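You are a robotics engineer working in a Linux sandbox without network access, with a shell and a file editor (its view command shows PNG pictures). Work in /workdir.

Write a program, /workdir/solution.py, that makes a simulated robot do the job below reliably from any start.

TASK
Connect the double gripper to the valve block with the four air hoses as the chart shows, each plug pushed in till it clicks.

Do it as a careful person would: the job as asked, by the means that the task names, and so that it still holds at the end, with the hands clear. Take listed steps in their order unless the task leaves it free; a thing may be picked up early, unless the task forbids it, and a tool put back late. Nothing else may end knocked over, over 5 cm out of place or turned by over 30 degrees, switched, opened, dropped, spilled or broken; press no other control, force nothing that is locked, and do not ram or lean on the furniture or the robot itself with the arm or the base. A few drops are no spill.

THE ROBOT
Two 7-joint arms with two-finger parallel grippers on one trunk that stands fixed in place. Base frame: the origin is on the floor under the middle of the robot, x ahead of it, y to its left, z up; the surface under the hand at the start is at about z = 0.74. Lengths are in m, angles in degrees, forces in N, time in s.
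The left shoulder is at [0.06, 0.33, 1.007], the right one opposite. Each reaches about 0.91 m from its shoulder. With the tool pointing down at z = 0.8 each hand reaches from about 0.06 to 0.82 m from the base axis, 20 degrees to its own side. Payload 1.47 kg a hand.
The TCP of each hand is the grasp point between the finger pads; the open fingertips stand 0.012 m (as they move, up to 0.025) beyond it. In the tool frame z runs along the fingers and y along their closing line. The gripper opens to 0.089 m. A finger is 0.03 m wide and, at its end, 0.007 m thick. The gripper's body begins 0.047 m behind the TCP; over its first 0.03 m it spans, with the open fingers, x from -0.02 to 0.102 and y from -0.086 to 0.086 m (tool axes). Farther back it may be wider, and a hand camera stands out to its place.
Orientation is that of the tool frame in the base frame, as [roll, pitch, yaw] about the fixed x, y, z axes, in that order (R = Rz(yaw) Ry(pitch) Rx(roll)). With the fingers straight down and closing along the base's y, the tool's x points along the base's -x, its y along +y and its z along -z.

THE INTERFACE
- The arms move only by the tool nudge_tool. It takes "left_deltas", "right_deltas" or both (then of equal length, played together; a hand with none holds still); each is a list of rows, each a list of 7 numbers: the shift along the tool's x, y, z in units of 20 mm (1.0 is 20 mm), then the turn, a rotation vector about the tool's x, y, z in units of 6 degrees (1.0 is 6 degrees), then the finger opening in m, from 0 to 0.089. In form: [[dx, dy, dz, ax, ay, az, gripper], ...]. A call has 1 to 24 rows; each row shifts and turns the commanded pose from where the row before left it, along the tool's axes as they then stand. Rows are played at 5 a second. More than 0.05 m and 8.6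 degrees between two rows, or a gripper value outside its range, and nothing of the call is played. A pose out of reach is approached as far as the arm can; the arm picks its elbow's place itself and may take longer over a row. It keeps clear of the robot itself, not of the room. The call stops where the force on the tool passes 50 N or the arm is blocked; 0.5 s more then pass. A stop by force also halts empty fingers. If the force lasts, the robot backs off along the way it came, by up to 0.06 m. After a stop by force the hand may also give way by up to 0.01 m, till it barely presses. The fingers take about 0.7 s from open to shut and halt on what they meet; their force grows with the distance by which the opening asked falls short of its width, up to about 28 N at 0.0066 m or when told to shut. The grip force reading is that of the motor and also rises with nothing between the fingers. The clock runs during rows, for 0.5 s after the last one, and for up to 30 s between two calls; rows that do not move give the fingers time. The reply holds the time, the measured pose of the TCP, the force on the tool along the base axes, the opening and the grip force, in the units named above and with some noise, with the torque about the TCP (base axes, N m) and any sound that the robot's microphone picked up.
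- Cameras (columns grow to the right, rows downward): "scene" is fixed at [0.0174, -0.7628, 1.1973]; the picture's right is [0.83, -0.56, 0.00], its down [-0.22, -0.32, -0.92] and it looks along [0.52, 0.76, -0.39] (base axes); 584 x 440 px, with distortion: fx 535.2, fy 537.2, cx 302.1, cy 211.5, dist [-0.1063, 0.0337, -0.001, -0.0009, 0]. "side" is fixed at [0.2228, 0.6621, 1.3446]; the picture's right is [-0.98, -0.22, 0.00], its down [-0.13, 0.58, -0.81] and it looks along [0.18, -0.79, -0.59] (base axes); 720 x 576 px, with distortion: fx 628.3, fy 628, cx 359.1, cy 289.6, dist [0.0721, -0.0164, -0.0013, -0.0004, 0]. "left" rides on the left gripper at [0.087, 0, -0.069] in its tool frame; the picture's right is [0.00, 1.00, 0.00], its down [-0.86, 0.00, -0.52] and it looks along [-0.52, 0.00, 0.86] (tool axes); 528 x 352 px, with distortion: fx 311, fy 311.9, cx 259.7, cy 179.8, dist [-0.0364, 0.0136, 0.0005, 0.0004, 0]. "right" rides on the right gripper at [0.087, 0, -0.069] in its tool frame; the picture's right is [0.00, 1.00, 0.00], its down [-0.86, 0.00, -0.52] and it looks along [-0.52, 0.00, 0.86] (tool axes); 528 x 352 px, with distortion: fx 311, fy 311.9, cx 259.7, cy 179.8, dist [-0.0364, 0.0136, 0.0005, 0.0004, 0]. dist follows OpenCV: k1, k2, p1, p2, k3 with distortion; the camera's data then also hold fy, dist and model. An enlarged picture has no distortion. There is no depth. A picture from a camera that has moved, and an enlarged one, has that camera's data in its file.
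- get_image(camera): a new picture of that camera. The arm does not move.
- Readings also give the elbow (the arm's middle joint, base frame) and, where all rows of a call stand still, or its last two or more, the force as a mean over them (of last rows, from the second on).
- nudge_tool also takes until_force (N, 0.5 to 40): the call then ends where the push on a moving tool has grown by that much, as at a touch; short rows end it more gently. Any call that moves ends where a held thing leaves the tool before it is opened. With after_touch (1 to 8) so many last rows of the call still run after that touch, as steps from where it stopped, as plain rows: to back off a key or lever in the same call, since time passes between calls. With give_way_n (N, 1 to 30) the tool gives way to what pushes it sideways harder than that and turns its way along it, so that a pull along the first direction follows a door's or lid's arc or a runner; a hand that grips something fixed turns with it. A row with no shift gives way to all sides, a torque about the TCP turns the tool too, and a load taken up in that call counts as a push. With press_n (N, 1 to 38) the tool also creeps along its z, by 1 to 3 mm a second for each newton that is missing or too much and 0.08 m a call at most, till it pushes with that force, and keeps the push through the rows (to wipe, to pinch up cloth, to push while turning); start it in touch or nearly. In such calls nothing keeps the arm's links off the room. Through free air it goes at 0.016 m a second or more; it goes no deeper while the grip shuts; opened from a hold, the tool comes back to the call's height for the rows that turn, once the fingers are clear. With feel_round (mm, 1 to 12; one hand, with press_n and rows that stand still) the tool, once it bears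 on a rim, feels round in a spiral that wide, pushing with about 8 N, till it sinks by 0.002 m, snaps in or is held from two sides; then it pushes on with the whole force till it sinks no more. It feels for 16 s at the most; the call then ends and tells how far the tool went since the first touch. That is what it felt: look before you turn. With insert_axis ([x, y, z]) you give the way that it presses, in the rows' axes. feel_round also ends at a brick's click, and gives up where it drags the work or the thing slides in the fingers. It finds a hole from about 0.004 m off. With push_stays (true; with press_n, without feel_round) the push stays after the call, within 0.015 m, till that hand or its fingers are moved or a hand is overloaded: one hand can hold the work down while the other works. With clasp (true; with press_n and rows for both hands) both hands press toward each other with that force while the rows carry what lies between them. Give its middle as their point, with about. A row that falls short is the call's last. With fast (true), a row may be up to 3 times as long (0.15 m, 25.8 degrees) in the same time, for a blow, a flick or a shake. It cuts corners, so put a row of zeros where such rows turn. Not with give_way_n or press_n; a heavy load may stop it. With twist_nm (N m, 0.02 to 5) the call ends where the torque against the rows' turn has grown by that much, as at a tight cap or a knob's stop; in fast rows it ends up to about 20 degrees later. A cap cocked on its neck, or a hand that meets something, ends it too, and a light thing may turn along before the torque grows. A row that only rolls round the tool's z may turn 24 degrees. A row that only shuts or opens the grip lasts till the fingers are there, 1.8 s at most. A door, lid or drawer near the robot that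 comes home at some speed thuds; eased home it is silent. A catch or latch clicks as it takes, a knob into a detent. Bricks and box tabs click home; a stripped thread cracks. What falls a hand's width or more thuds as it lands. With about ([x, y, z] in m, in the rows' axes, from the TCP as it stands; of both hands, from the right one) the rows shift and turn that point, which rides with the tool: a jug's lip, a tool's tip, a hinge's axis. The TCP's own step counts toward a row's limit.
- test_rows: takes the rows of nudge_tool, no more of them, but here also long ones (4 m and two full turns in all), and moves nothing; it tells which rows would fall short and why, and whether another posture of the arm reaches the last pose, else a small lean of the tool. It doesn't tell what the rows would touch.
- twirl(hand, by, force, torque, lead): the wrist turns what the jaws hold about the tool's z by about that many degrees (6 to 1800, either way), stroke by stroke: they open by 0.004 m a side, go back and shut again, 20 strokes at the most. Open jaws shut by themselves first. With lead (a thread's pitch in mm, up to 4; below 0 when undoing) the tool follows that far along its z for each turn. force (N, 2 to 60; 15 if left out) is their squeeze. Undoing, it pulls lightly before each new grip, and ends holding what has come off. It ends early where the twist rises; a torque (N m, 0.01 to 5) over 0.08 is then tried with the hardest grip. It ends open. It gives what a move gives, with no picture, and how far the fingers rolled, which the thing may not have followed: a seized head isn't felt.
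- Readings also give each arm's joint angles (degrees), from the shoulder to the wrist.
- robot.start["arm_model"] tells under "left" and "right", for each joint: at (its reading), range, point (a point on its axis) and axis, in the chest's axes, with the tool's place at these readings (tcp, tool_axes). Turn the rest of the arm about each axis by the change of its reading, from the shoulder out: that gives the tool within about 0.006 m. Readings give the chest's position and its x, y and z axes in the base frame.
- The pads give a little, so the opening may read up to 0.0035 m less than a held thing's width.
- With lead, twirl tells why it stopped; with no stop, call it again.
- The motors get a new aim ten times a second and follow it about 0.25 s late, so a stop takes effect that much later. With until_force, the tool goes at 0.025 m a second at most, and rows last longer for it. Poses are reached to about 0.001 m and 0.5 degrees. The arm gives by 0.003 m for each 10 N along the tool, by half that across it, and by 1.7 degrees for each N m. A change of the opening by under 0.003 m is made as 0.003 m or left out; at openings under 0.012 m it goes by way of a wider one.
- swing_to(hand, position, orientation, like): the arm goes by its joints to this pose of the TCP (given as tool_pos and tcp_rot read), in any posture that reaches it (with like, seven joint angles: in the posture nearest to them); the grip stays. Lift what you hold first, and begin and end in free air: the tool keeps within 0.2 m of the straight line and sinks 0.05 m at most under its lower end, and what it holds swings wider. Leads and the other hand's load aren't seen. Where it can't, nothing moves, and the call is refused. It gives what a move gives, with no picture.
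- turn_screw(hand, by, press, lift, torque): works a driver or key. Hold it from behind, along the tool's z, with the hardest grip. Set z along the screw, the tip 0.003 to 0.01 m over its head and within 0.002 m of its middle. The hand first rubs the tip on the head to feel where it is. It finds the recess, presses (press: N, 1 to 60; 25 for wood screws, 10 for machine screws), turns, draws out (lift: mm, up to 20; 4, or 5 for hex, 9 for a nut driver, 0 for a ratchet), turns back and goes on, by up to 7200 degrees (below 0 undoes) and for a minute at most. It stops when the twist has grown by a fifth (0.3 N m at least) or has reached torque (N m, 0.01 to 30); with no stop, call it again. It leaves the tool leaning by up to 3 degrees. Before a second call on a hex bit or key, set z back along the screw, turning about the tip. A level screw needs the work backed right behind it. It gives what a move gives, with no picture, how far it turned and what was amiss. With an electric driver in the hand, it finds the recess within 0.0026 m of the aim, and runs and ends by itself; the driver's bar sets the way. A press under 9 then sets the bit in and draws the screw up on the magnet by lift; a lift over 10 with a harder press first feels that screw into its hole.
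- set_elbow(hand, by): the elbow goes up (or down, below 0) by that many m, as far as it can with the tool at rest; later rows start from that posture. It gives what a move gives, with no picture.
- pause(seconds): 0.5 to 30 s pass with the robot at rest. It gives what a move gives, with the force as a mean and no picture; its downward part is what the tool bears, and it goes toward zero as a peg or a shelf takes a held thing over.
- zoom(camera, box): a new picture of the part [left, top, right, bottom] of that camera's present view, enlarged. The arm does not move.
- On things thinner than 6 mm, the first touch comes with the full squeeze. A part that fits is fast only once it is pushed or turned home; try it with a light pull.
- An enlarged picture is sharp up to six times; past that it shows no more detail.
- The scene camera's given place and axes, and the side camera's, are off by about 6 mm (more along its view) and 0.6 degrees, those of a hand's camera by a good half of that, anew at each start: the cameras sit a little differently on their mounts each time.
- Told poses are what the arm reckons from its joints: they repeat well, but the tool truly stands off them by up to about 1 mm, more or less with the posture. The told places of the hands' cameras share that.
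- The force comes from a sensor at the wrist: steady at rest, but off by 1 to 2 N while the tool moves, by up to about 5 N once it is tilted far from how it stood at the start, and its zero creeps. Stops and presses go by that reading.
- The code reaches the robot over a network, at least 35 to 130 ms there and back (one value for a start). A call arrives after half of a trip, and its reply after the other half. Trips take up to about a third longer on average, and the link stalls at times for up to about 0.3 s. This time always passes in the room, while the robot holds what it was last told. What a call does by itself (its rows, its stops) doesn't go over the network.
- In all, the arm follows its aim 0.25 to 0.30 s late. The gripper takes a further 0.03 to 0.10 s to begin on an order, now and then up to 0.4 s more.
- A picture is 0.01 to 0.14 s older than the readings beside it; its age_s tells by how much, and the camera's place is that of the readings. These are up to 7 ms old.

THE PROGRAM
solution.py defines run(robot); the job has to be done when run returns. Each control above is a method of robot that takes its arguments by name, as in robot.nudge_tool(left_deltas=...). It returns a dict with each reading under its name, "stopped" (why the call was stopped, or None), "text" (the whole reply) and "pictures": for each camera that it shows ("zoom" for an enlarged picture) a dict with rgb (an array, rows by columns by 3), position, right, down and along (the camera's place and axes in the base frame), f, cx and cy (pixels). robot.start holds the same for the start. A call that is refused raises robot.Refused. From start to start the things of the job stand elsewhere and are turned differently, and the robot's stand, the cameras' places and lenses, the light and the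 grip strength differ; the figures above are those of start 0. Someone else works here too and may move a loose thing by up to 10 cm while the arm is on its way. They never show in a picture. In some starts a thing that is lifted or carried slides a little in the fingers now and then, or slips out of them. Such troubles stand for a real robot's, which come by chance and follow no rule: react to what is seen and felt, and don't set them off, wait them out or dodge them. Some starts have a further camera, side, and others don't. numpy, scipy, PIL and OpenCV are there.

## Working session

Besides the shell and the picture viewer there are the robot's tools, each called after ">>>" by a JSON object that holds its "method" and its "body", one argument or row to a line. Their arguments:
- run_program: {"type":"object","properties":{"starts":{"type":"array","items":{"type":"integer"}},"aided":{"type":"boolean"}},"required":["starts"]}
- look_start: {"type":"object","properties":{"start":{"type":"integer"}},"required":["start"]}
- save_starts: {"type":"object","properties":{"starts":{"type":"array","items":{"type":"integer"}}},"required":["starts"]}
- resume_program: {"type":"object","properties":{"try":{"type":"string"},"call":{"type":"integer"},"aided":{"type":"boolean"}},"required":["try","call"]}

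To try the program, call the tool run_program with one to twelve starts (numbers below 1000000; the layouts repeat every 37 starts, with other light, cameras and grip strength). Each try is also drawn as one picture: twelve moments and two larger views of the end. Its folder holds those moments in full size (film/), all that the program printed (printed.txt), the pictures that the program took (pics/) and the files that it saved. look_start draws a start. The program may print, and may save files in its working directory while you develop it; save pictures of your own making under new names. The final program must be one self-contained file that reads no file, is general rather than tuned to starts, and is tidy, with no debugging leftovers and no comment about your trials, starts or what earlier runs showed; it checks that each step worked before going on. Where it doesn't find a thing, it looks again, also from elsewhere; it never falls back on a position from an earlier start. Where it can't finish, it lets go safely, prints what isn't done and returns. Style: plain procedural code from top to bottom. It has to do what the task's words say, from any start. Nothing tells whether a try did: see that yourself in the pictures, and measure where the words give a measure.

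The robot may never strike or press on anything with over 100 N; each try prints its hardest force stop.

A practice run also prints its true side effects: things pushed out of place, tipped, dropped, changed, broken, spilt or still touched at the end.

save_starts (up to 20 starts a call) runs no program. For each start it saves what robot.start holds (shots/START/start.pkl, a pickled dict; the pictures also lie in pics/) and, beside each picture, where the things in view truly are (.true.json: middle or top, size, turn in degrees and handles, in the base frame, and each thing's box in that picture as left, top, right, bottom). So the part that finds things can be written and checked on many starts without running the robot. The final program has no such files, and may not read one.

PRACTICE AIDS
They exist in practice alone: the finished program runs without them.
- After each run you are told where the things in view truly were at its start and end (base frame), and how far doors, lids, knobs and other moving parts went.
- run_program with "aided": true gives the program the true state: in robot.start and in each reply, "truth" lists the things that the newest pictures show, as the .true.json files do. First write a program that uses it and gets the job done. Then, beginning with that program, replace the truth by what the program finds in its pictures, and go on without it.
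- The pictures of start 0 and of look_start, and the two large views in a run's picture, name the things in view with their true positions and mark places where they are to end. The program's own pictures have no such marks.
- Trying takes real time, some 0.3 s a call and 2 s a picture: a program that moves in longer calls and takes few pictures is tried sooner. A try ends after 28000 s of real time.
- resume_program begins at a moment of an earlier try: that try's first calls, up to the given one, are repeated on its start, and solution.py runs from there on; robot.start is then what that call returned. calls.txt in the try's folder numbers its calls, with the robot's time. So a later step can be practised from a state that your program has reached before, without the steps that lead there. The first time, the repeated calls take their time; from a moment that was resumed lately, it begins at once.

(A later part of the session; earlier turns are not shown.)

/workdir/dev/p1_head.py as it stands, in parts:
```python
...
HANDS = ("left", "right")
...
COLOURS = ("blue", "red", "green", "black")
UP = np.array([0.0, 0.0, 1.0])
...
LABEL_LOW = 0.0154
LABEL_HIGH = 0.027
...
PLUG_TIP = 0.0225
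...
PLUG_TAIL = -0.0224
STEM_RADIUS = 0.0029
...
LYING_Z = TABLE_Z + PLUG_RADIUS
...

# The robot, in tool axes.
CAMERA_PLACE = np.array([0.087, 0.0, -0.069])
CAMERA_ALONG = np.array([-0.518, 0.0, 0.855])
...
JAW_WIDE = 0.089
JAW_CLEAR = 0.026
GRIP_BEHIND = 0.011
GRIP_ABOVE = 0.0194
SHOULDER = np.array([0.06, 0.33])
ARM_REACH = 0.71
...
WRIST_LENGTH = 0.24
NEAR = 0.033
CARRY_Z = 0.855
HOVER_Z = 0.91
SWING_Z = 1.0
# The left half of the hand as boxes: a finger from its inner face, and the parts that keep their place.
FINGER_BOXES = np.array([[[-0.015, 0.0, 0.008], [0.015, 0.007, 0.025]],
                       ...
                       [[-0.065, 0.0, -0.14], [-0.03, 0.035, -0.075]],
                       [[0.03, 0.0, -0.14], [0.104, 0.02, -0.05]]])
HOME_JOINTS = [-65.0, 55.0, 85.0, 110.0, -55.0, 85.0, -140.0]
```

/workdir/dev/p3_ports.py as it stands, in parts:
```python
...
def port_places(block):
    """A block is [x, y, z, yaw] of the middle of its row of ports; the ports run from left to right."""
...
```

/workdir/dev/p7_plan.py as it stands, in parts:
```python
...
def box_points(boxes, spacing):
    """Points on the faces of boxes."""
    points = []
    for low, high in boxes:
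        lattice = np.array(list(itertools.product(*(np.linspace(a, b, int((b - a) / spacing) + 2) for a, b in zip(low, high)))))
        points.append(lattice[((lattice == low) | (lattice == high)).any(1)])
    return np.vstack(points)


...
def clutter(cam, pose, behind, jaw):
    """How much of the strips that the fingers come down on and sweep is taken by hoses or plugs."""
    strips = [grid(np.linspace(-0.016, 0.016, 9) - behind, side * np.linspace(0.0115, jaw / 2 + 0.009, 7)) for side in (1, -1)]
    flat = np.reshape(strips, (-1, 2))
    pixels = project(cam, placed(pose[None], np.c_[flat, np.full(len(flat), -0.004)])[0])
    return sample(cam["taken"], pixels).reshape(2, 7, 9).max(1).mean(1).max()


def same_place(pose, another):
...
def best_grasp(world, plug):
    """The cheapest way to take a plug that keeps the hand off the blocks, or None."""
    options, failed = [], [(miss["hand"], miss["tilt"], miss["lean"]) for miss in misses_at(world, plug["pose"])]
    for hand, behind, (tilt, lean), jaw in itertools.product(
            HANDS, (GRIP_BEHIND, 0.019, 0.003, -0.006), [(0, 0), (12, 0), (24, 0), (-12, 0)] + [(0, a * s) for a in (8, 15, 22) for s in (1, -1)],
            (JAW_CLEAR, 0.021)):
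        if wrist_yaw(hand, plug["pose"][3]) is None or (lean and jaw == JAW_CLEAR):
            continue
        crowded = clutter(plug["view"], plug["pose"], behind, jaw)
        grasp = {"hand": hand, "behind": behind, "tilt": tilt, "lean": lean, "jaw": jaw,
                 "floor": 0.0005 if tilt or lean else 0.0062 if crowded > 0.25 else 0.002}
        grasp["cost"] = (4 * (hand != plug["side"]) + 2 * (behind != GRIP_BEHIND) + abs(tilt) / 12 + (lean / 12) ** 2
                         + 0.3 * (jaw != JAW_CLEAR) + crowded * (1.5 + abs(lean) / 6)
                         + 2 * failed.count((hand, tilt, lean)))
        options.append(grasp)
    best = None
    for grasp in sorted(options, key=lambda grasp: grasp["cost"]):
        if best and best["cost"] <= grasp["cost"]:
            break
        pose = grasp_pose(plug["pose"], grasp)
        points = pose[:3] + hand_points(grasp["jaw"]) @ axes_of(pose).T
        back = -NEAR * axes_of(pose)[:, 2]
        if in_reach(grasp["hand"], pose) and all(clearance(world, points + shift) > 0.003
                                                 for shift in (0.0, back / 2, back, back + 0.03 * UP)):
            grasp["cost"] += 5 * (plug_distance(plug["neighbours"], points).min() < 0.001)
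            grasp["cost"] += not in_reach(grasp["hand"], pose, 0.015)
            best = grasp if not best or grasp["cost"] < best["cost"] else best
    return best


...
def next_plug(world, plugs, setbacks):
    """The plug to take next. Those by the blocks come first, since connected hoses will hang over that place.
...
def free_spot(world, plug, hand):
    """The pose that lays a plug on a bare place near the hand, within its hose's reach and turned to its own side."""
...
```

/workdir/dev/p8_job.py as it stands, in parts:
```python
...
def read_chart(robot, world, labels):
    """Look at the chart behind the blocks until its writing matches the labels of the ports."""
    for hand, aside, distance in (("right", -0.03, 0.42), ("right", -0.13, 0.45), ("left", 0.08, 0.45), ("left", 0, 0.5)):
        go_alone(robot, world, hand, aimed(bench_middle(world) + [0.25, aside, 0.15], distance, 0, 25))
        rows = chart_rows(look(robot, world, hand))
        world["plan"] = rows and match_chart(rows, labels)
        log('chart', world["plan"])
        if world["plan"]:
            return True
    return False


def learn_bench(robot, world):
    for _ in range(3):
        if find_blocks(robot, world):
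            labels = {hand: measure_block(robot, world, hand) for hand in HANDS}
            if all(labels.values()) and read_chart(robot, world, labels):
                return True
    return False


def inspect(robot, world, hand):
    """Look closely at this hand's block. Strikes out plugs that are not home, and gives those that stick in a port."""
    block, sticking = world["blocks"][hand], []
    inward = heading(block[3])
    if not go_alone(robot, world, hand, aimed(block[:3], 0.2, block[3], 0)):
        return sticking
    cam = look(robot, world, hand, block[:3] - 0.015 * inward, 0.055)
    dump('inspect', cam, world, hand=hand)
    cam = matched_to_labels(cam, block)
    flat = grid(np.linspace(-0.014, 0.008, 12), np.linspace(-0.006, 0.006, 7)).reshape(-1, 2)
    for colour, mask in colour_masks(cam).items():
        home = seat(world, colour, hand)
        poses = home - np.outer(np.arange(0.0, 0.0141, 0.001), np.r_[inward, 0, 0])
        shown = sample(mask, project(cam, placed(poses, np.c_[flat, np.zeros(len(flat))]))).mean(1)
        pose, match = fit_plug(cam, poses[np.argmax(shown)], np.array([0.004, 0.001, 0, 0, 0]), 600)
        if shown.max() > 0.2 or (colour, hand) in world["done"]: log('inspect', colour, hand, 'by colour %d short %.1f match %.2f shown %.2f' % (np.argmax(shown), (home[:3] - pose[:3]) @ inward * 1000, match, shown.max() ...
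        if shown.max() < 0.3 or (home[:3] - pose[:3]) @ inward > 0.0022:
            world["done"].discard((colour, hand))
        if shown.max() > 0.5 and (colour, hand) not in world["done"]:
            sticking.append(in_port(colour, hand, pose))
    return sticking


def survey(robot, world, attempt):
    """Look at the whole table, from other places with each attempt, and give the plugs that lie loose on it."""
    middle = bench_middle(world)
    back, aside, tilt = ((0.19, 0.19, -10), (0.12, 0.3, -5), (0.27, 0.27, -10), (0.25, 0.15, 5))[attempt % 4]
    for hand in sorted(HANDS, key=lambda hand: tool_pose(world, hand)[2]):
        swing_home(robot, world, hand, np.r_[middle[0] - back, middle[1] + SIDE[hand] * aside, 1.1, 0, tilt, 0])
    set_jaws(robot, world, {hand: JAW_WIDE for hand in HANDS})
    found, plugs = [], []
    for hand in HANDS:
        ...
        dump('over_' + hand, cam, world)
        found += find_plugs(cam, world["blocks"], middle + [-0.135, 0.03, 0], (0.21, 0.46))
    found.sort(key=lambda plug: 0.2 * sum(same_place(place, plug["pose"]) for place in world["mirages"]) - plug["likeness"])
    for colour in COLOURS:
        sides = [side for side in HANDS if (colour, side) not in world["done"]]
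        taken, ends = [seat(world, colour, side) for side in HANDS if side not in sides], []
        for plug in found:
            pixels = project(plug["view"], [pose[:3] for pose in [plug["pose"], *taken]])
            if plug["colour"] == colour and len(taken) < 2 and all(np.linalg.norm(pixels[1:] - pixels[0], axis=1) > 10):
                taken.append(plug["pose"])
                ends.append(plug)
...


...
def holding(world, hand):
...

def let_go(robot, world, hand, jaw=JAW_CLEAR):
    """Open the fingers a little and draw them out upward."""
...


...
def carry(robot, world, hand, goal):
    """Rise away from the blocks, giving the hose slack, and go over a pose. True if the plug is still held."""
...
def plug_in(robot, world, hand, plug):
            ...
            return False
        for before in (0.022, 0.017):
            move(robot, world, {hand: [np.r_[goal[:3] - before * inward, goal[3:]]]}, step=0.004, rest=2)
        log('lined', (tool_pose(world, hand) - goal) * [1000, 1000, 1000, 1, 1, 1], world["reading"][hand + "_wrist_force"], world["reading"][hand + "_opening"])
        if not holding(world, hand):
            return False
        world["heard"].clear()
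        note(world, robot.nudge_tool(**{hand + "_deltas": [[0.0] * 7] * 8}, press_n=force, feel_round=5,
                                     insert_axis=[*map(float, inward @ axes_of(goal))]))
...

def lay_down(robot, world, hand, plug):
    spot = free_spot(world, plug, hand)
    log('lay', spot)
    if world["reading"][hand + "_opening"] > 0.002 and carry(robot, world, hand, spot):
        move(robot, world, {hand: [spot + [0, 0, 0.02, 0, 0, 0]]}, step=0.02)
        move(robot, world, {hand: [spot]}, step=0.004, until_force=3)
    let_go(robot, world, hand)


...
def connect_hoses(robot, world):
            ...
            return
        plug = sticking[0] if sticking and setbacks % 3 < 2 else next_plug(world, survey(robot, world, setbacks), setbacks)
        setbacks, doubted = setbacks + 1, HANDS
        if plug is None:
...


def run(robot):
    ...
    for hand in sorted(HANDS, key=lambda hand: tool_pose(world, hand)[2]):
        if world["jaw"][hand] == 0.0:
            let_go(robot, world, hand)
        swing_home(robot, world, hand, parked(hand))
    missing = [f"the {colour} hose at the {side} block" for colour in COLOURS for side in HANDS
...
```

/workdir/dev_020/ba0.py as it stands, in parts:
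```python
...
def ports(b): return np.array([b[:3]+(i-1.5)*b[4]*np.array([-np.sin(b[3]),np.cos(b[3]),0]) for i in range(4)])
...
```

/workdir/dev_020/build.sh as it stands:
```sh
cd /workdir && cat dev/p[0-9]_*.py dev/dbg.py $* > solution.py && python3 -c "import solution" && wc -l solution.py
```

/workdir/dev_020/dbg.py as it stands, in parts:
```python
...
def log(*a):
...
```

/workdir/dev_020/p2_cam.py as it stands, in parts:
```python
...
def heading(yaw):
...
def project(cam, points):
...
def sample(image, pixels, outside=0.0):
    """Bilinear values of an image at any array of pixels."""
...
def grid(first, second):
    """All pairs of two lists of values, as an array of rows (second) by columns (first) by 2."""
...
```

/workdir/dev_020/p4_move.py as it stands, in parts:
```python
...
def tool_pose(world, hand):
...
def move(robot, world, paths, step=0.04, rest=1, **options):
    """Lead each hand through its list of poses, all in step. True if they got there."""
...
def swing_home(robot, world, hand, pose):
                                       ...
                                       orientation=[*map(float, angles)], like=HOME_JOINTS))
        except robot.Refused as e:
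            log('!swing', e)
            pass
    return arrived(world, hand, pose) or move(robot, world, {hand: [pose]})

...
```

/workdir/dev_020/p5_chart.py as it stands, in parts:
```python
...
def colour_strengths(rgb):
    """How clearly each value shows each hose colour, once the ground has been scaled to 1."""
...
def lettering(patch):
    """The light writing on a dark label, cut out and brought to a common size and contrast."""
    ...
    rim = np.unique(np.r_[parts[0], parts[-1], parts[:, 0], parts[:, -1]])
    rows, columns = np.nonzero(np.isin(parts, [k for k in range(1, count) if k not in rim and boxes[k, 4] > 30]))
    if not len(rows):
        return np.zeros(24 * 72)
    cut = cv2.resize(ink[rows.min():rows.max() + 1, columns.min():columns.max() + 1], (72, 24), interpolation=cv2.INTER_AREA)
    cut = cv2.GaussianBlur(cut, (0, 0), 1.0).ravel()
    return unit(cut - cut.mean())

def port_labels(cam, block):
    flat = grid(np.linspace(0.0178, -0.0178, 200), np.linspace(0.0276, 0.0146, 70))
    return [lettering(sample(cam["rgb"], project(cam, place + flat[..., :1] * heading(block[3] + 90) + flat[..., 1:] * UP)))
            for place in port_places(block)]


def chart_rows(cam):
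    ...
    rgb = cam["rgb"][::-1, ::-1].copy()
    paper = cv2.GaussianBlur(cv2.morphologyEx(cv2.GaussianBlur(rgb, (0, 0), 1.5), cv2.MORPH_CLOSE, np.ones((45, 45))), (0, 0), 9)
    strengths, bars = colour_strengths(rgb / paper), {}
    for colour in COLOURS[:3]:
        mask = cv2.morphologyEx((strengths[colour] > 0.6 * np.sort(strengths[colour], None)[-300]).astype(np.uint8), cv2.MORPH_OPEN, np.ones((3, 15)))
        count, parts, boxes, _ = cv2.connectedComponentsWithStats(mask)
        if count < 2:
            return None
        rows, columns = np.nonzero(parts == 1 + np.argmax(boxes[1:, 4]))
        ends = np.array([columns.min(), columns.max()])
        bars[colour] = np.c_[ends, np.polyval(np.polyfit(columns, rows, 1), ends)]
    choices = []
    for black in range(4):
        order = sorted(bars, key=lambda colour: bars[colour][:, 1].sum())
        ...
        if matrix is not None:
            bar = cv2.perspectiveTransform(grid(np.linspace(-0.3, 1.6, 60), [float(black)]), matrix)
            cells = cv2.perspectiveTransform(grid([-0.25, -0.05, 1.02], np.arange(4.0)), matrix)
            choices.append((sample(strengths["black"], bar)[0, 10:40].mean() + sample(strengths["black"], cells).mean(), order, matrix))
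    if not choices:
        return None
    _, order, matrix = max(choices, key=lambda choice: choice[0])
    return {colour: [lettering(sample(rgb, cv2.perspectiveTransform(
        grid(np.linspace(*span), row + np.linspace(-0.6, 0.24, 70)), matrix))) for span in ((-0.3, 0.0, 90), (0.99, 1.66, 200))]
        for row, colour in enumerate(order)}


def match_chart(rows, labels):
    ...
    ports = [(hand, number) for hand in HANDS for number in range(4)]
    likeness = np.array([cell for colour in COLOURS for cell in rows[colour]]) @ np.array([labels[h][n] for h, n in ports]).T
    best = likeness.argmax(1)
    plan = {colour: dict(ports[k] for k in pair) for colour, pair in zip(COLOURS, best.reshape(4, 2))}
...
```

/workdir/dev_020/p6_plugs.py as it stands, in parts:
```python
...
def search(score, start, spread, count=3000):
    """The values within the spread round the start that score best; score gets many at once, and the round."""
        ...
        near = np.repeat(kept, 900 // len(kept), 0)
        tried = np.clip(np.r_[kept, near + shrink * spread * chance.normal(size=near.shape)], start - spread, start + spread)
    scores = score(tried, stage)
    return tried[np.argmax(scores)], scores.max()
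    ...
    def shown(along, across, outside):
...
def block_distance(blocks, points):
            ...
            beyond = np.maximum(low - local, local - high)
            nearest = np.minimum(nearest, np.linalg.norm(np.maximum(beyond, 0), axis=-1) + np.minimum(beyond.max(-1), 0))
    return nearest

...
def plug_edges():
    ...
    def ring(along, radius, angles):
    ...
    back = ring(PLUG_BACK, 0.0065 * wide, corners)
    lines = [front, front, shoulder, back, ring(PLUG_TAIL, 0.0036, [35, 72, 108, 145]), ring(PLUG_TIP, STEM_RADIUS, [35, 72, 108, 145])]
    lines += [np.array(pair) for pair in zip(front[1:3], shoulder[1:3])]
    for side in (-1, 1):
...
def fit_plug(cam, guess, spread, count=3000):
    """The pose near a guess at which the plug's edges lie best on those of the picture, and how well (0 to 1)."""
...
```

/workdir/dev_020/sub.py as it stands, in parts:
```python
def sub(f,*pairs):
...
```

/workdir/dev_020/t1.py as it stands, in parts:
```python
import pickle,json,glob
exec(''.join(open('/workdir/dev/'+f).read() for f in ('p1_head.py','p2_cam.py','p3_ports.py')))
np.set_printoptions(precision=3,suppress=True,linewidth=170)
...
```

View /workdir/v.png

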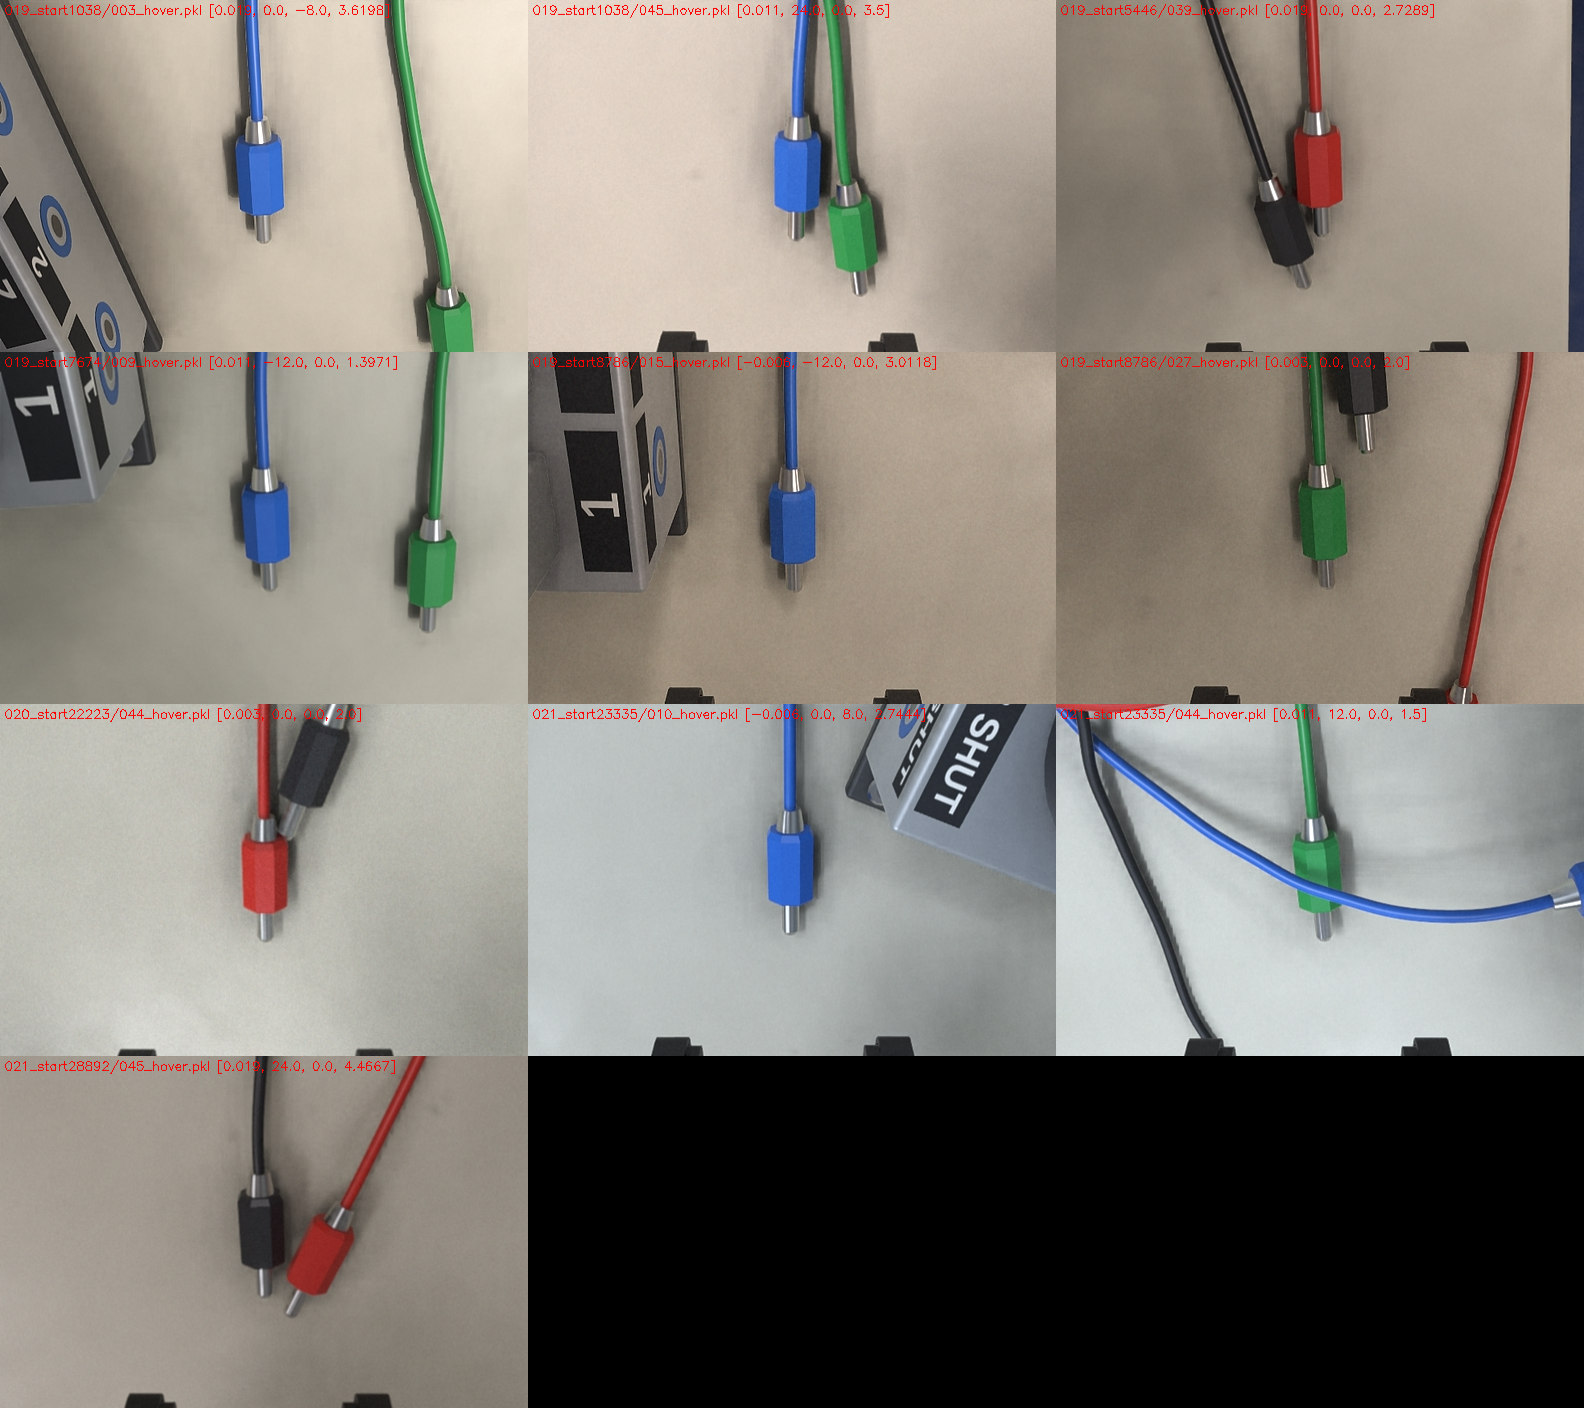

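```bash
cd /workdir; python3 - <<'E'
exec(open('dev/sub.py').read())
sub('p4_move.py',
('''        except robot.Refused as e:
            log('!swing', e)
            pass
''','''        except robot.Refused:
            log('!swing')
            return move(robot, world, {hand: [pose]})
'''))
sub('p5_chart.py',
('''    rows, columns = np.nonzero(np.isin(parts, [k for k in range(1, count) if k not in rim and boxes[k, 4] > 30]))
''','''    letters = [k for k in range(1, count) if k not in rim and boxes[k, cv2.CC_STAT_AREA] > 30]
    rows, columns = np.nonzero(np.isin(parts, letters))
'''),
('''    cut = cv2.resize(ink[rows.min():rows.max() + 1, columns.min():columns.max() + 1], (72, 24), interpolation=cv2.INTER_AREA)
    cut = cv2.GaussianBlur(cut, (0, 0), 1.0).ravel()
''','''    cut = ink[rows.min():rows.max() + 1, columns.min():columns.max() + 1]
    cut = cv2.GaussianBlur(cv2.resize(cut, (72, 24), interpolation=cv2.INTER_AREA), (0, 0), 1.0).ravel()
'''),
('''    flat = grid(np.linspace(0.0178, -0.0178, 200), np.linspace(0.0276, 0.0146, 70))
    return [lettering(sample(cam["rgb"], project(cam, place + flat[..., :1] * heading(block[3] + 90) + flat[..., 1:] * UP)))
            for place in port_places(block)]
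''','''    """The writing over each of a block's ports."""
    flat = grid(np.linspace(0.0178, -0.0178, 200), np.linspace(LABEL_HIGH + 0.0006, LABEL_LOW - 0.0008, 70))
    label = flat[..., :1] * heading(block[3] + 90) + flat[..., 1:] * UP
    return [lettering(sample(cam["rgb"], project(cam, place + label))) for place in port_places(block)]
'''),
('''    paper = cv2.GaussianBlur(cv2.morphologyEx(cv2.GaussianBlur(rgb, (0, 0), 1.5), cv2.MORPH_CLOSE, np.ones((45, 45))), (0, 0), 9)
    strengths, bars = colour_strengths(rgb / paper), {}
''','''    paper = cv2.morphologyEx(cv2.GaussianBlur(rgb, (0, 0), 1.5), cv2.MORPH_CLOSE, np.ones((45, 45)))
    strengths, bars = colour_strengths(rgb / cv2.GaussianBlur(paper, (0, 0), 9)), {}
'''),
('''        mask = cv2.morphologyEx((strengths[colour] > 0.6 * np.sort(strengths[colour], None)[-300]).astype(np.uint8), cv2.MORPH_OPEN, np.ones((3, 15)))
''','''        strong = strengths[colour] > 0.6 * np.sort(strengths[colour], None)[-300]
        mask = cv2.morphologyEx(strong.astype(np.uint8), cv2.MORPH_OPEN, np.ones((3, 15)))
'''),
("np.argmax(boxes[1:, 4])","np.argmax(boxes[1:, cv2.CC_STAT_AREA])"),
('''    choices = []
''','''    # The black bar's row is the one that puts it, and the dark cells at the ends of all rows, on black.
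    choices = []
'''),
('''            bar = cv2.perspectiveTransform(grid(np.linspace(-0.3, 1.6, 60), [float(black)]), matrix)
''','''            bar = cv2.perspectiveTransform(grid(np.linspace(0.02, 0.96, 30), [float(black)]), matrix)
'''),
('''            choices.append((sample(strengths["black"], bar)[0, 10:40].mean() + sample(strengths["black"], cells).mean(), order, matrix))
''','''            darkness = sample(strengths["black"], bar).mean() + sample(strengths["black"], cells).mean()
            choices.append((darkness, order, matrix))
'''),
('''    return {colour: [lettering(sample(rgb, cv2.perspectiveTransform(
        grid(np.linspace(*span), row + np.linspace(-0.6, 0.24, 70)), matrix))) for span in ((-0.3, 0.0, 90), (0.99, 1.66, 200))]
        for row, colour in enumerate(order)}
''','''    cells = [grid(span, np.linspace(-0.6, 0.24, 70)) for span in (np.linspace(-0.3, 0, 90), np.linspace(0.99, 1.66, 200))]
    return {colour: [lettering(sample(rgb, cv2.perspectiveTransform(cell + [0, row], matrix))) for cell in cells]
            for row, colour in enumerate(order)}
'''),
('''    cells = [grid(span, np.linspace(-0.6, 0.24, 70)) for span in (np.linspace(-0.3, 0, 90), np.linspace(0.99, 1.66, 200))]
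''','''    cells = [grid(np.linspace(*span), np.linspace(-0.6, 0.24, 70)) for span in ((-0.3, 0.0, 90), (0.99, 1.66, 200))]
'''),
('''    likeness = np.array([cell for colour in COLOURS for cell in rows[colour]]) @ np.array([labels[h][n] for h, n in ports]).T
''','''    written = np.array([cell for colour in COLOURS for cell in rows[colour]])
    likeness = written @ np.array([labels[hand][number] for hand, number in ports]).T
'''))
sub('p6_plugs.py',
('''        tried = np.clip(np.r_[kept, near + shrink * spread * chance.normal(size=near.shape)], start - spread, start + spread)
''','''        near = near + shrink * spread * chance.normal(size=near.shape)
        tried = np.clip(np.r_[kept, near], start - spread, start + spread)
'''),
('''            nearest = np.minimum(nearest, np.linalg.norm(np.maximum(beyond, 0), axis=-1) + np.minimum(beyond.max(-1), 0))
''','''            distance = np.linalg.norm(np.maximum(beyond, 0), axis=-1) + np.minimum(beyond.max(-1), 0)
            nearest = np.minimum(nearest, distance)
'''),
('''    lines = [front, front, shoulder, back, ring(PLUG_TAIL, 0.0036, [35, 72, 108, 145]), ring(PLUG_TIP, STEM_RADIUS, [35, 72, 108, 145])]
''','''    tail, tip = ring(PLUG_TAIL, 0.0036, [35, 72, 108, 145]), ring(PLUG_TIP, STEM_RADIUS, [35, 72, 108, 145])
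    lines = [front, front, shoulder, back, tail, tip]  # the front edge counts double
'''))
sub('p7_plan.py',
('''        lattice = np.array(list(itertools.product(*(np.linspace(a, b, int((b - a) / spacing) + 2) for a, b in zip(low, high)))))
''','''        steps = [np.linspace(a, b, int((b - a) / spacing) + 2) for a, b in zip(low, high)]
        lattice = np.array(list(itertools.product(*steps)))
'''),
('''    strips = [grid(np.linspace(-0.016, 0.016, 9) - behind, side * np.linspace(0.0115, jaw / 2 + 0.009, 7)) for side in (1, -1)]
    flat = np.reshape(strips, (-1, 2))
''','''    along, across = np.linspace(-0.016, 0.016, 9) - behind, np.linspace(0.0115, jaw / 2 + 0.009, 7)
    flat = np.reshape([grid(along, across), grid(along, -across)], (-1, 2))
'''),
('''    for hand, behind, (tilt, lean), jaw in itertools.product(
            HANDS, (GRIP_BEHIND, 0.019, 0.003, -0.006), [(0, 0), (12, 0), (24, 0), (-12, 0)] + [(0, a * s) for a in (8, 15, 22) for s in (1, -1)],
            (JAW_CLEAR, 0.021)):
''','''    for hand, behind, (tilt, lean), jaw in itertools.product(HANDS, GRIP_PLACES, GRIP_SLANTS, (JAW_CLEAR, JAW_TIGHT)):
'''))
sub('p1_head.py',
('''JAW_CLEAR = 0.026
GRIP_BEHIND = 0.011
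GRIP_ABOVE = 0.0194
''','''JAW_CLEAR = 0.026
JAW_TIGHT = 0.021
'''),
('''NEAR = 0.033
CARRY_Z = 0.855
HOVER_Z = 0.91
SWING_Z = 1.0
''','''HOME_JOINTS = [-65.0, 55.0, 85.0, 110.0, -55.0, 85.0, -140.0]
'''),
('''                       [[0.03, 0.0, -0.14], [0.104, 0.02, -0.05]]])
HOME_JOINTS = [-65.0, 55.0, 85.0, 110.0, -55.0, 85.0, -140.0]
''','''                       [[0.03, 0.0, -0.14], [0.104, 0.02, -0.05]]])

# The TCP stands behind and above the middle of a plug that is to be pushed in. Other places along the plug, and
# slants of the tool (tilt, lean), serve to pick it from a tight spot.
GRIP_BEHIND = 0.011
GRIP_ABOVE = 0.0194
GRIP_PLACES = (GRIP_BEHIND, 0.019, 0.003, -0.006)
GRIP_SLANTS = ((0, 0), (12, 0), (24, 0), (-12, 0), (0, 8), (0, -8), (0, 15), (0, -15), (0, 22), (0, -22))

# How far off the hand stops for its last look at a plug, and the heights at which it travels.
NEAR = 0.033
CARRY_Z = 0.855
HOVER_Z = 0.91
SWING_Z = 1.0
'''),
("# The robot, in tool axes.\n","# The robot, in metres; places on the hand are in tool axes.\n"))
sub('p8_job.py',
('''    for hand, aside, distance in (("right", -0.03, 0.42), ("right", -0.13, 0.45), ("left", 0.08, 0.45), ("left", 0, 0.5)):
''','''    standpoints = (("right", -0.03, 0.42), ("right", -0.13, 0.45), ("left", 0.08, 0.45), ("left", 0.0, 0.5))
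    for hand, aside, distance in standpoints:
'''),
('''def learn_bench(robot, world):
''','''def learn_bench(robot, world):
    """Find and measure both blocks and read the chart. True if every hose then has its two ports."""
'''),
('''        pose, match = fit_plug(cam, poses[np.argmax(shown)], np.array([0.004, 0.001, 0, 0, 0]), 600)
        if shown.max() > 0.2 or (colour, hand) in world["done"]: log('inspect', colour, hand, 'by colour %d short %.1f match %.2f shown %.2f' % (np.argmax(shown), (home[:3] - pose[:3]) @ inward * 1000, match, shown.max()), (colour, hand) in world["done"])
''','''        pose, _ = fit_plug(cam, poses[np.argmax(shown)], np.array([0.004, 0.001, 0, 0, 0]), 600)
        log('inspect', colour, hand, 'by colour %d short %.1f shown %.2f' % (np.argmax(shown), (home[:3] - pose[:3]) @ inward * 1000, shown.max()), (colour, hand) in world["done"])
'''),
('''    found.sort(key=lambda plug: 0.2 * sum(same_place(place, plug["pose"]) for place in world["mirages"]) - plug["likeness"])
''','''    for plug in found:
        plug["likeness"] -= 0.2 * sum(same_place(place, plug["pose"]) for place in world["mirages"])
    found.sort(key=lambda plug: -plug["likeness"])
'''),
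('''        for before in (0.022, 0.017):
            move(robot, world, {hand: [np.r_[goal[:3] - before * inward, goal[3:]]]}, step=0.004, rest=2)
''','''        for before in (0.022, 0.017):
            there = move(robot, world, {hand: [np.r_[goal[:3] - before * inward, goal[3:]]]}, step=0.004, rest=2)
            if not there or not holding(world, hand):
                return False
'''),
('''        if not holding(world, hand):
            return False
        world["heard"].clear()
''','''        world["heard"].clear()
'''),
('''def lay_down(robot, world, hand, plug):
    spot = free_spot(world, plug, hand)
    log('lay', spot)
    if world["reading"][hand + "_opening"] > 0.002 and carry(robot, world, hand, spot):
        move(robot, world, {hand: [spot + [0, 0, 0.02, 0, 0, 0]]}, step=0.02)
        move(robot, world, {hand: [spot]}, step=0.004, until_force=3)
    let_go(robot, world, hand)
''','''def set_down(robot, world, hand):
    """Lower whatever the hand holds until it touches, and let go."""
    if not empty(world, hand):
        pose = tool_pose(world, hand)
        move(robot, world, {hand: [np.r_[pose[:2], LYING_Z + GRIP_ABOVE, pose[3:]]]}, step=0.004, until_force=3)
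    let_go(robot, world, hand)


def lay_down(robot, world, hand, plug):
    """Put a plug on a bare place of the table, from where it can be taken afresh."""
    spot = free_spot(world, plug, hand)
    log('lay', spot)
    if not empty(world, hand) and carry(robot, world, hand, spot):
        move(robot, world, {hand: [spot + [0, 0, 0.02, 0, 0, 0]]}, step=0.02)
    set_down(robot, world, hand)
'''),
('''def let_go(''','''def empty(world, hand):
    return world["reading"][hand + "_opening"] < 0.002


def let_go('''),
('''        if world["jaw"][hand] == 0.0:
            let_go(robot, world, hand)
''','''        if world["jaw"][hand] == 0.0:
            set_down(robot, world, hand)
'''),
('''        plug = sticking[0] if sticking and setbacks % 3 < 2 else next_plug(world, survey(robot, world, setbacks), setbacks)
''','''        if sticking and setbacks % 3 < 2:
            plug = sticking[0]
        else:
            plug = next_plug(world, survey(robot, world, setbacks), setbacks)
'''))
E
cat > dev/final.py <<'E'
import glob,re
s=''.join(open(f).read() for f in sorted(glob.glob('/workdir/dev/p[0-9]_*.py')))
out=[l for l in s.splitlines() if not re.match(r'\s*(log|dump)\(',l)]
open('/workdir/dev/final_solution.py','w').write('\n'.join(out).rstrip()+'\n')
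for i,l in enumerate(out):
    if len(l)>120 or re.search(r'(?<!np\.)\b(log|dump)\(',l): print(i+1,len(l),l)
print(len(out))
E
python3 dev/final.py; sh dev/build.sh; python3 -m pyflakes dev/final_solution.py 2>&1 | head; python3 - <<'E'
import ast,collections
t=ast.parse(open('/workdir/dev/final_solution.py').read())
use=collections.Counter(n.id for n in ast.walk(t) if isinstance(n,ast.Name) and isinstance(n.ctx,ast.Load))
for n in t.body:
    if isinstance(n,ast.FunctionDef):
        if not use[n.name]: print('unused def',n.name)
        ld={x.id for x in ast.walk(n) if isinstance(x,ast.Name) and isinstance(x.ctx,ast.Load)}
        st={x.id for x in ast.walk(n) if isinstance(x,ast.Name) and isinstance(x.ctx,ast.Store)}|{a.arg for a in n.args.args}
        if st-ld-{'_'}: print('unused local',n.name,st-ld)
    if isinstance(n,ast.Assign) and not use[n.targets[0].id]: print('unused const',n.targets[0].id)
E
```

```text
1066
1111 solution.py
python3.13: No module named pyflakes
unused def run
```

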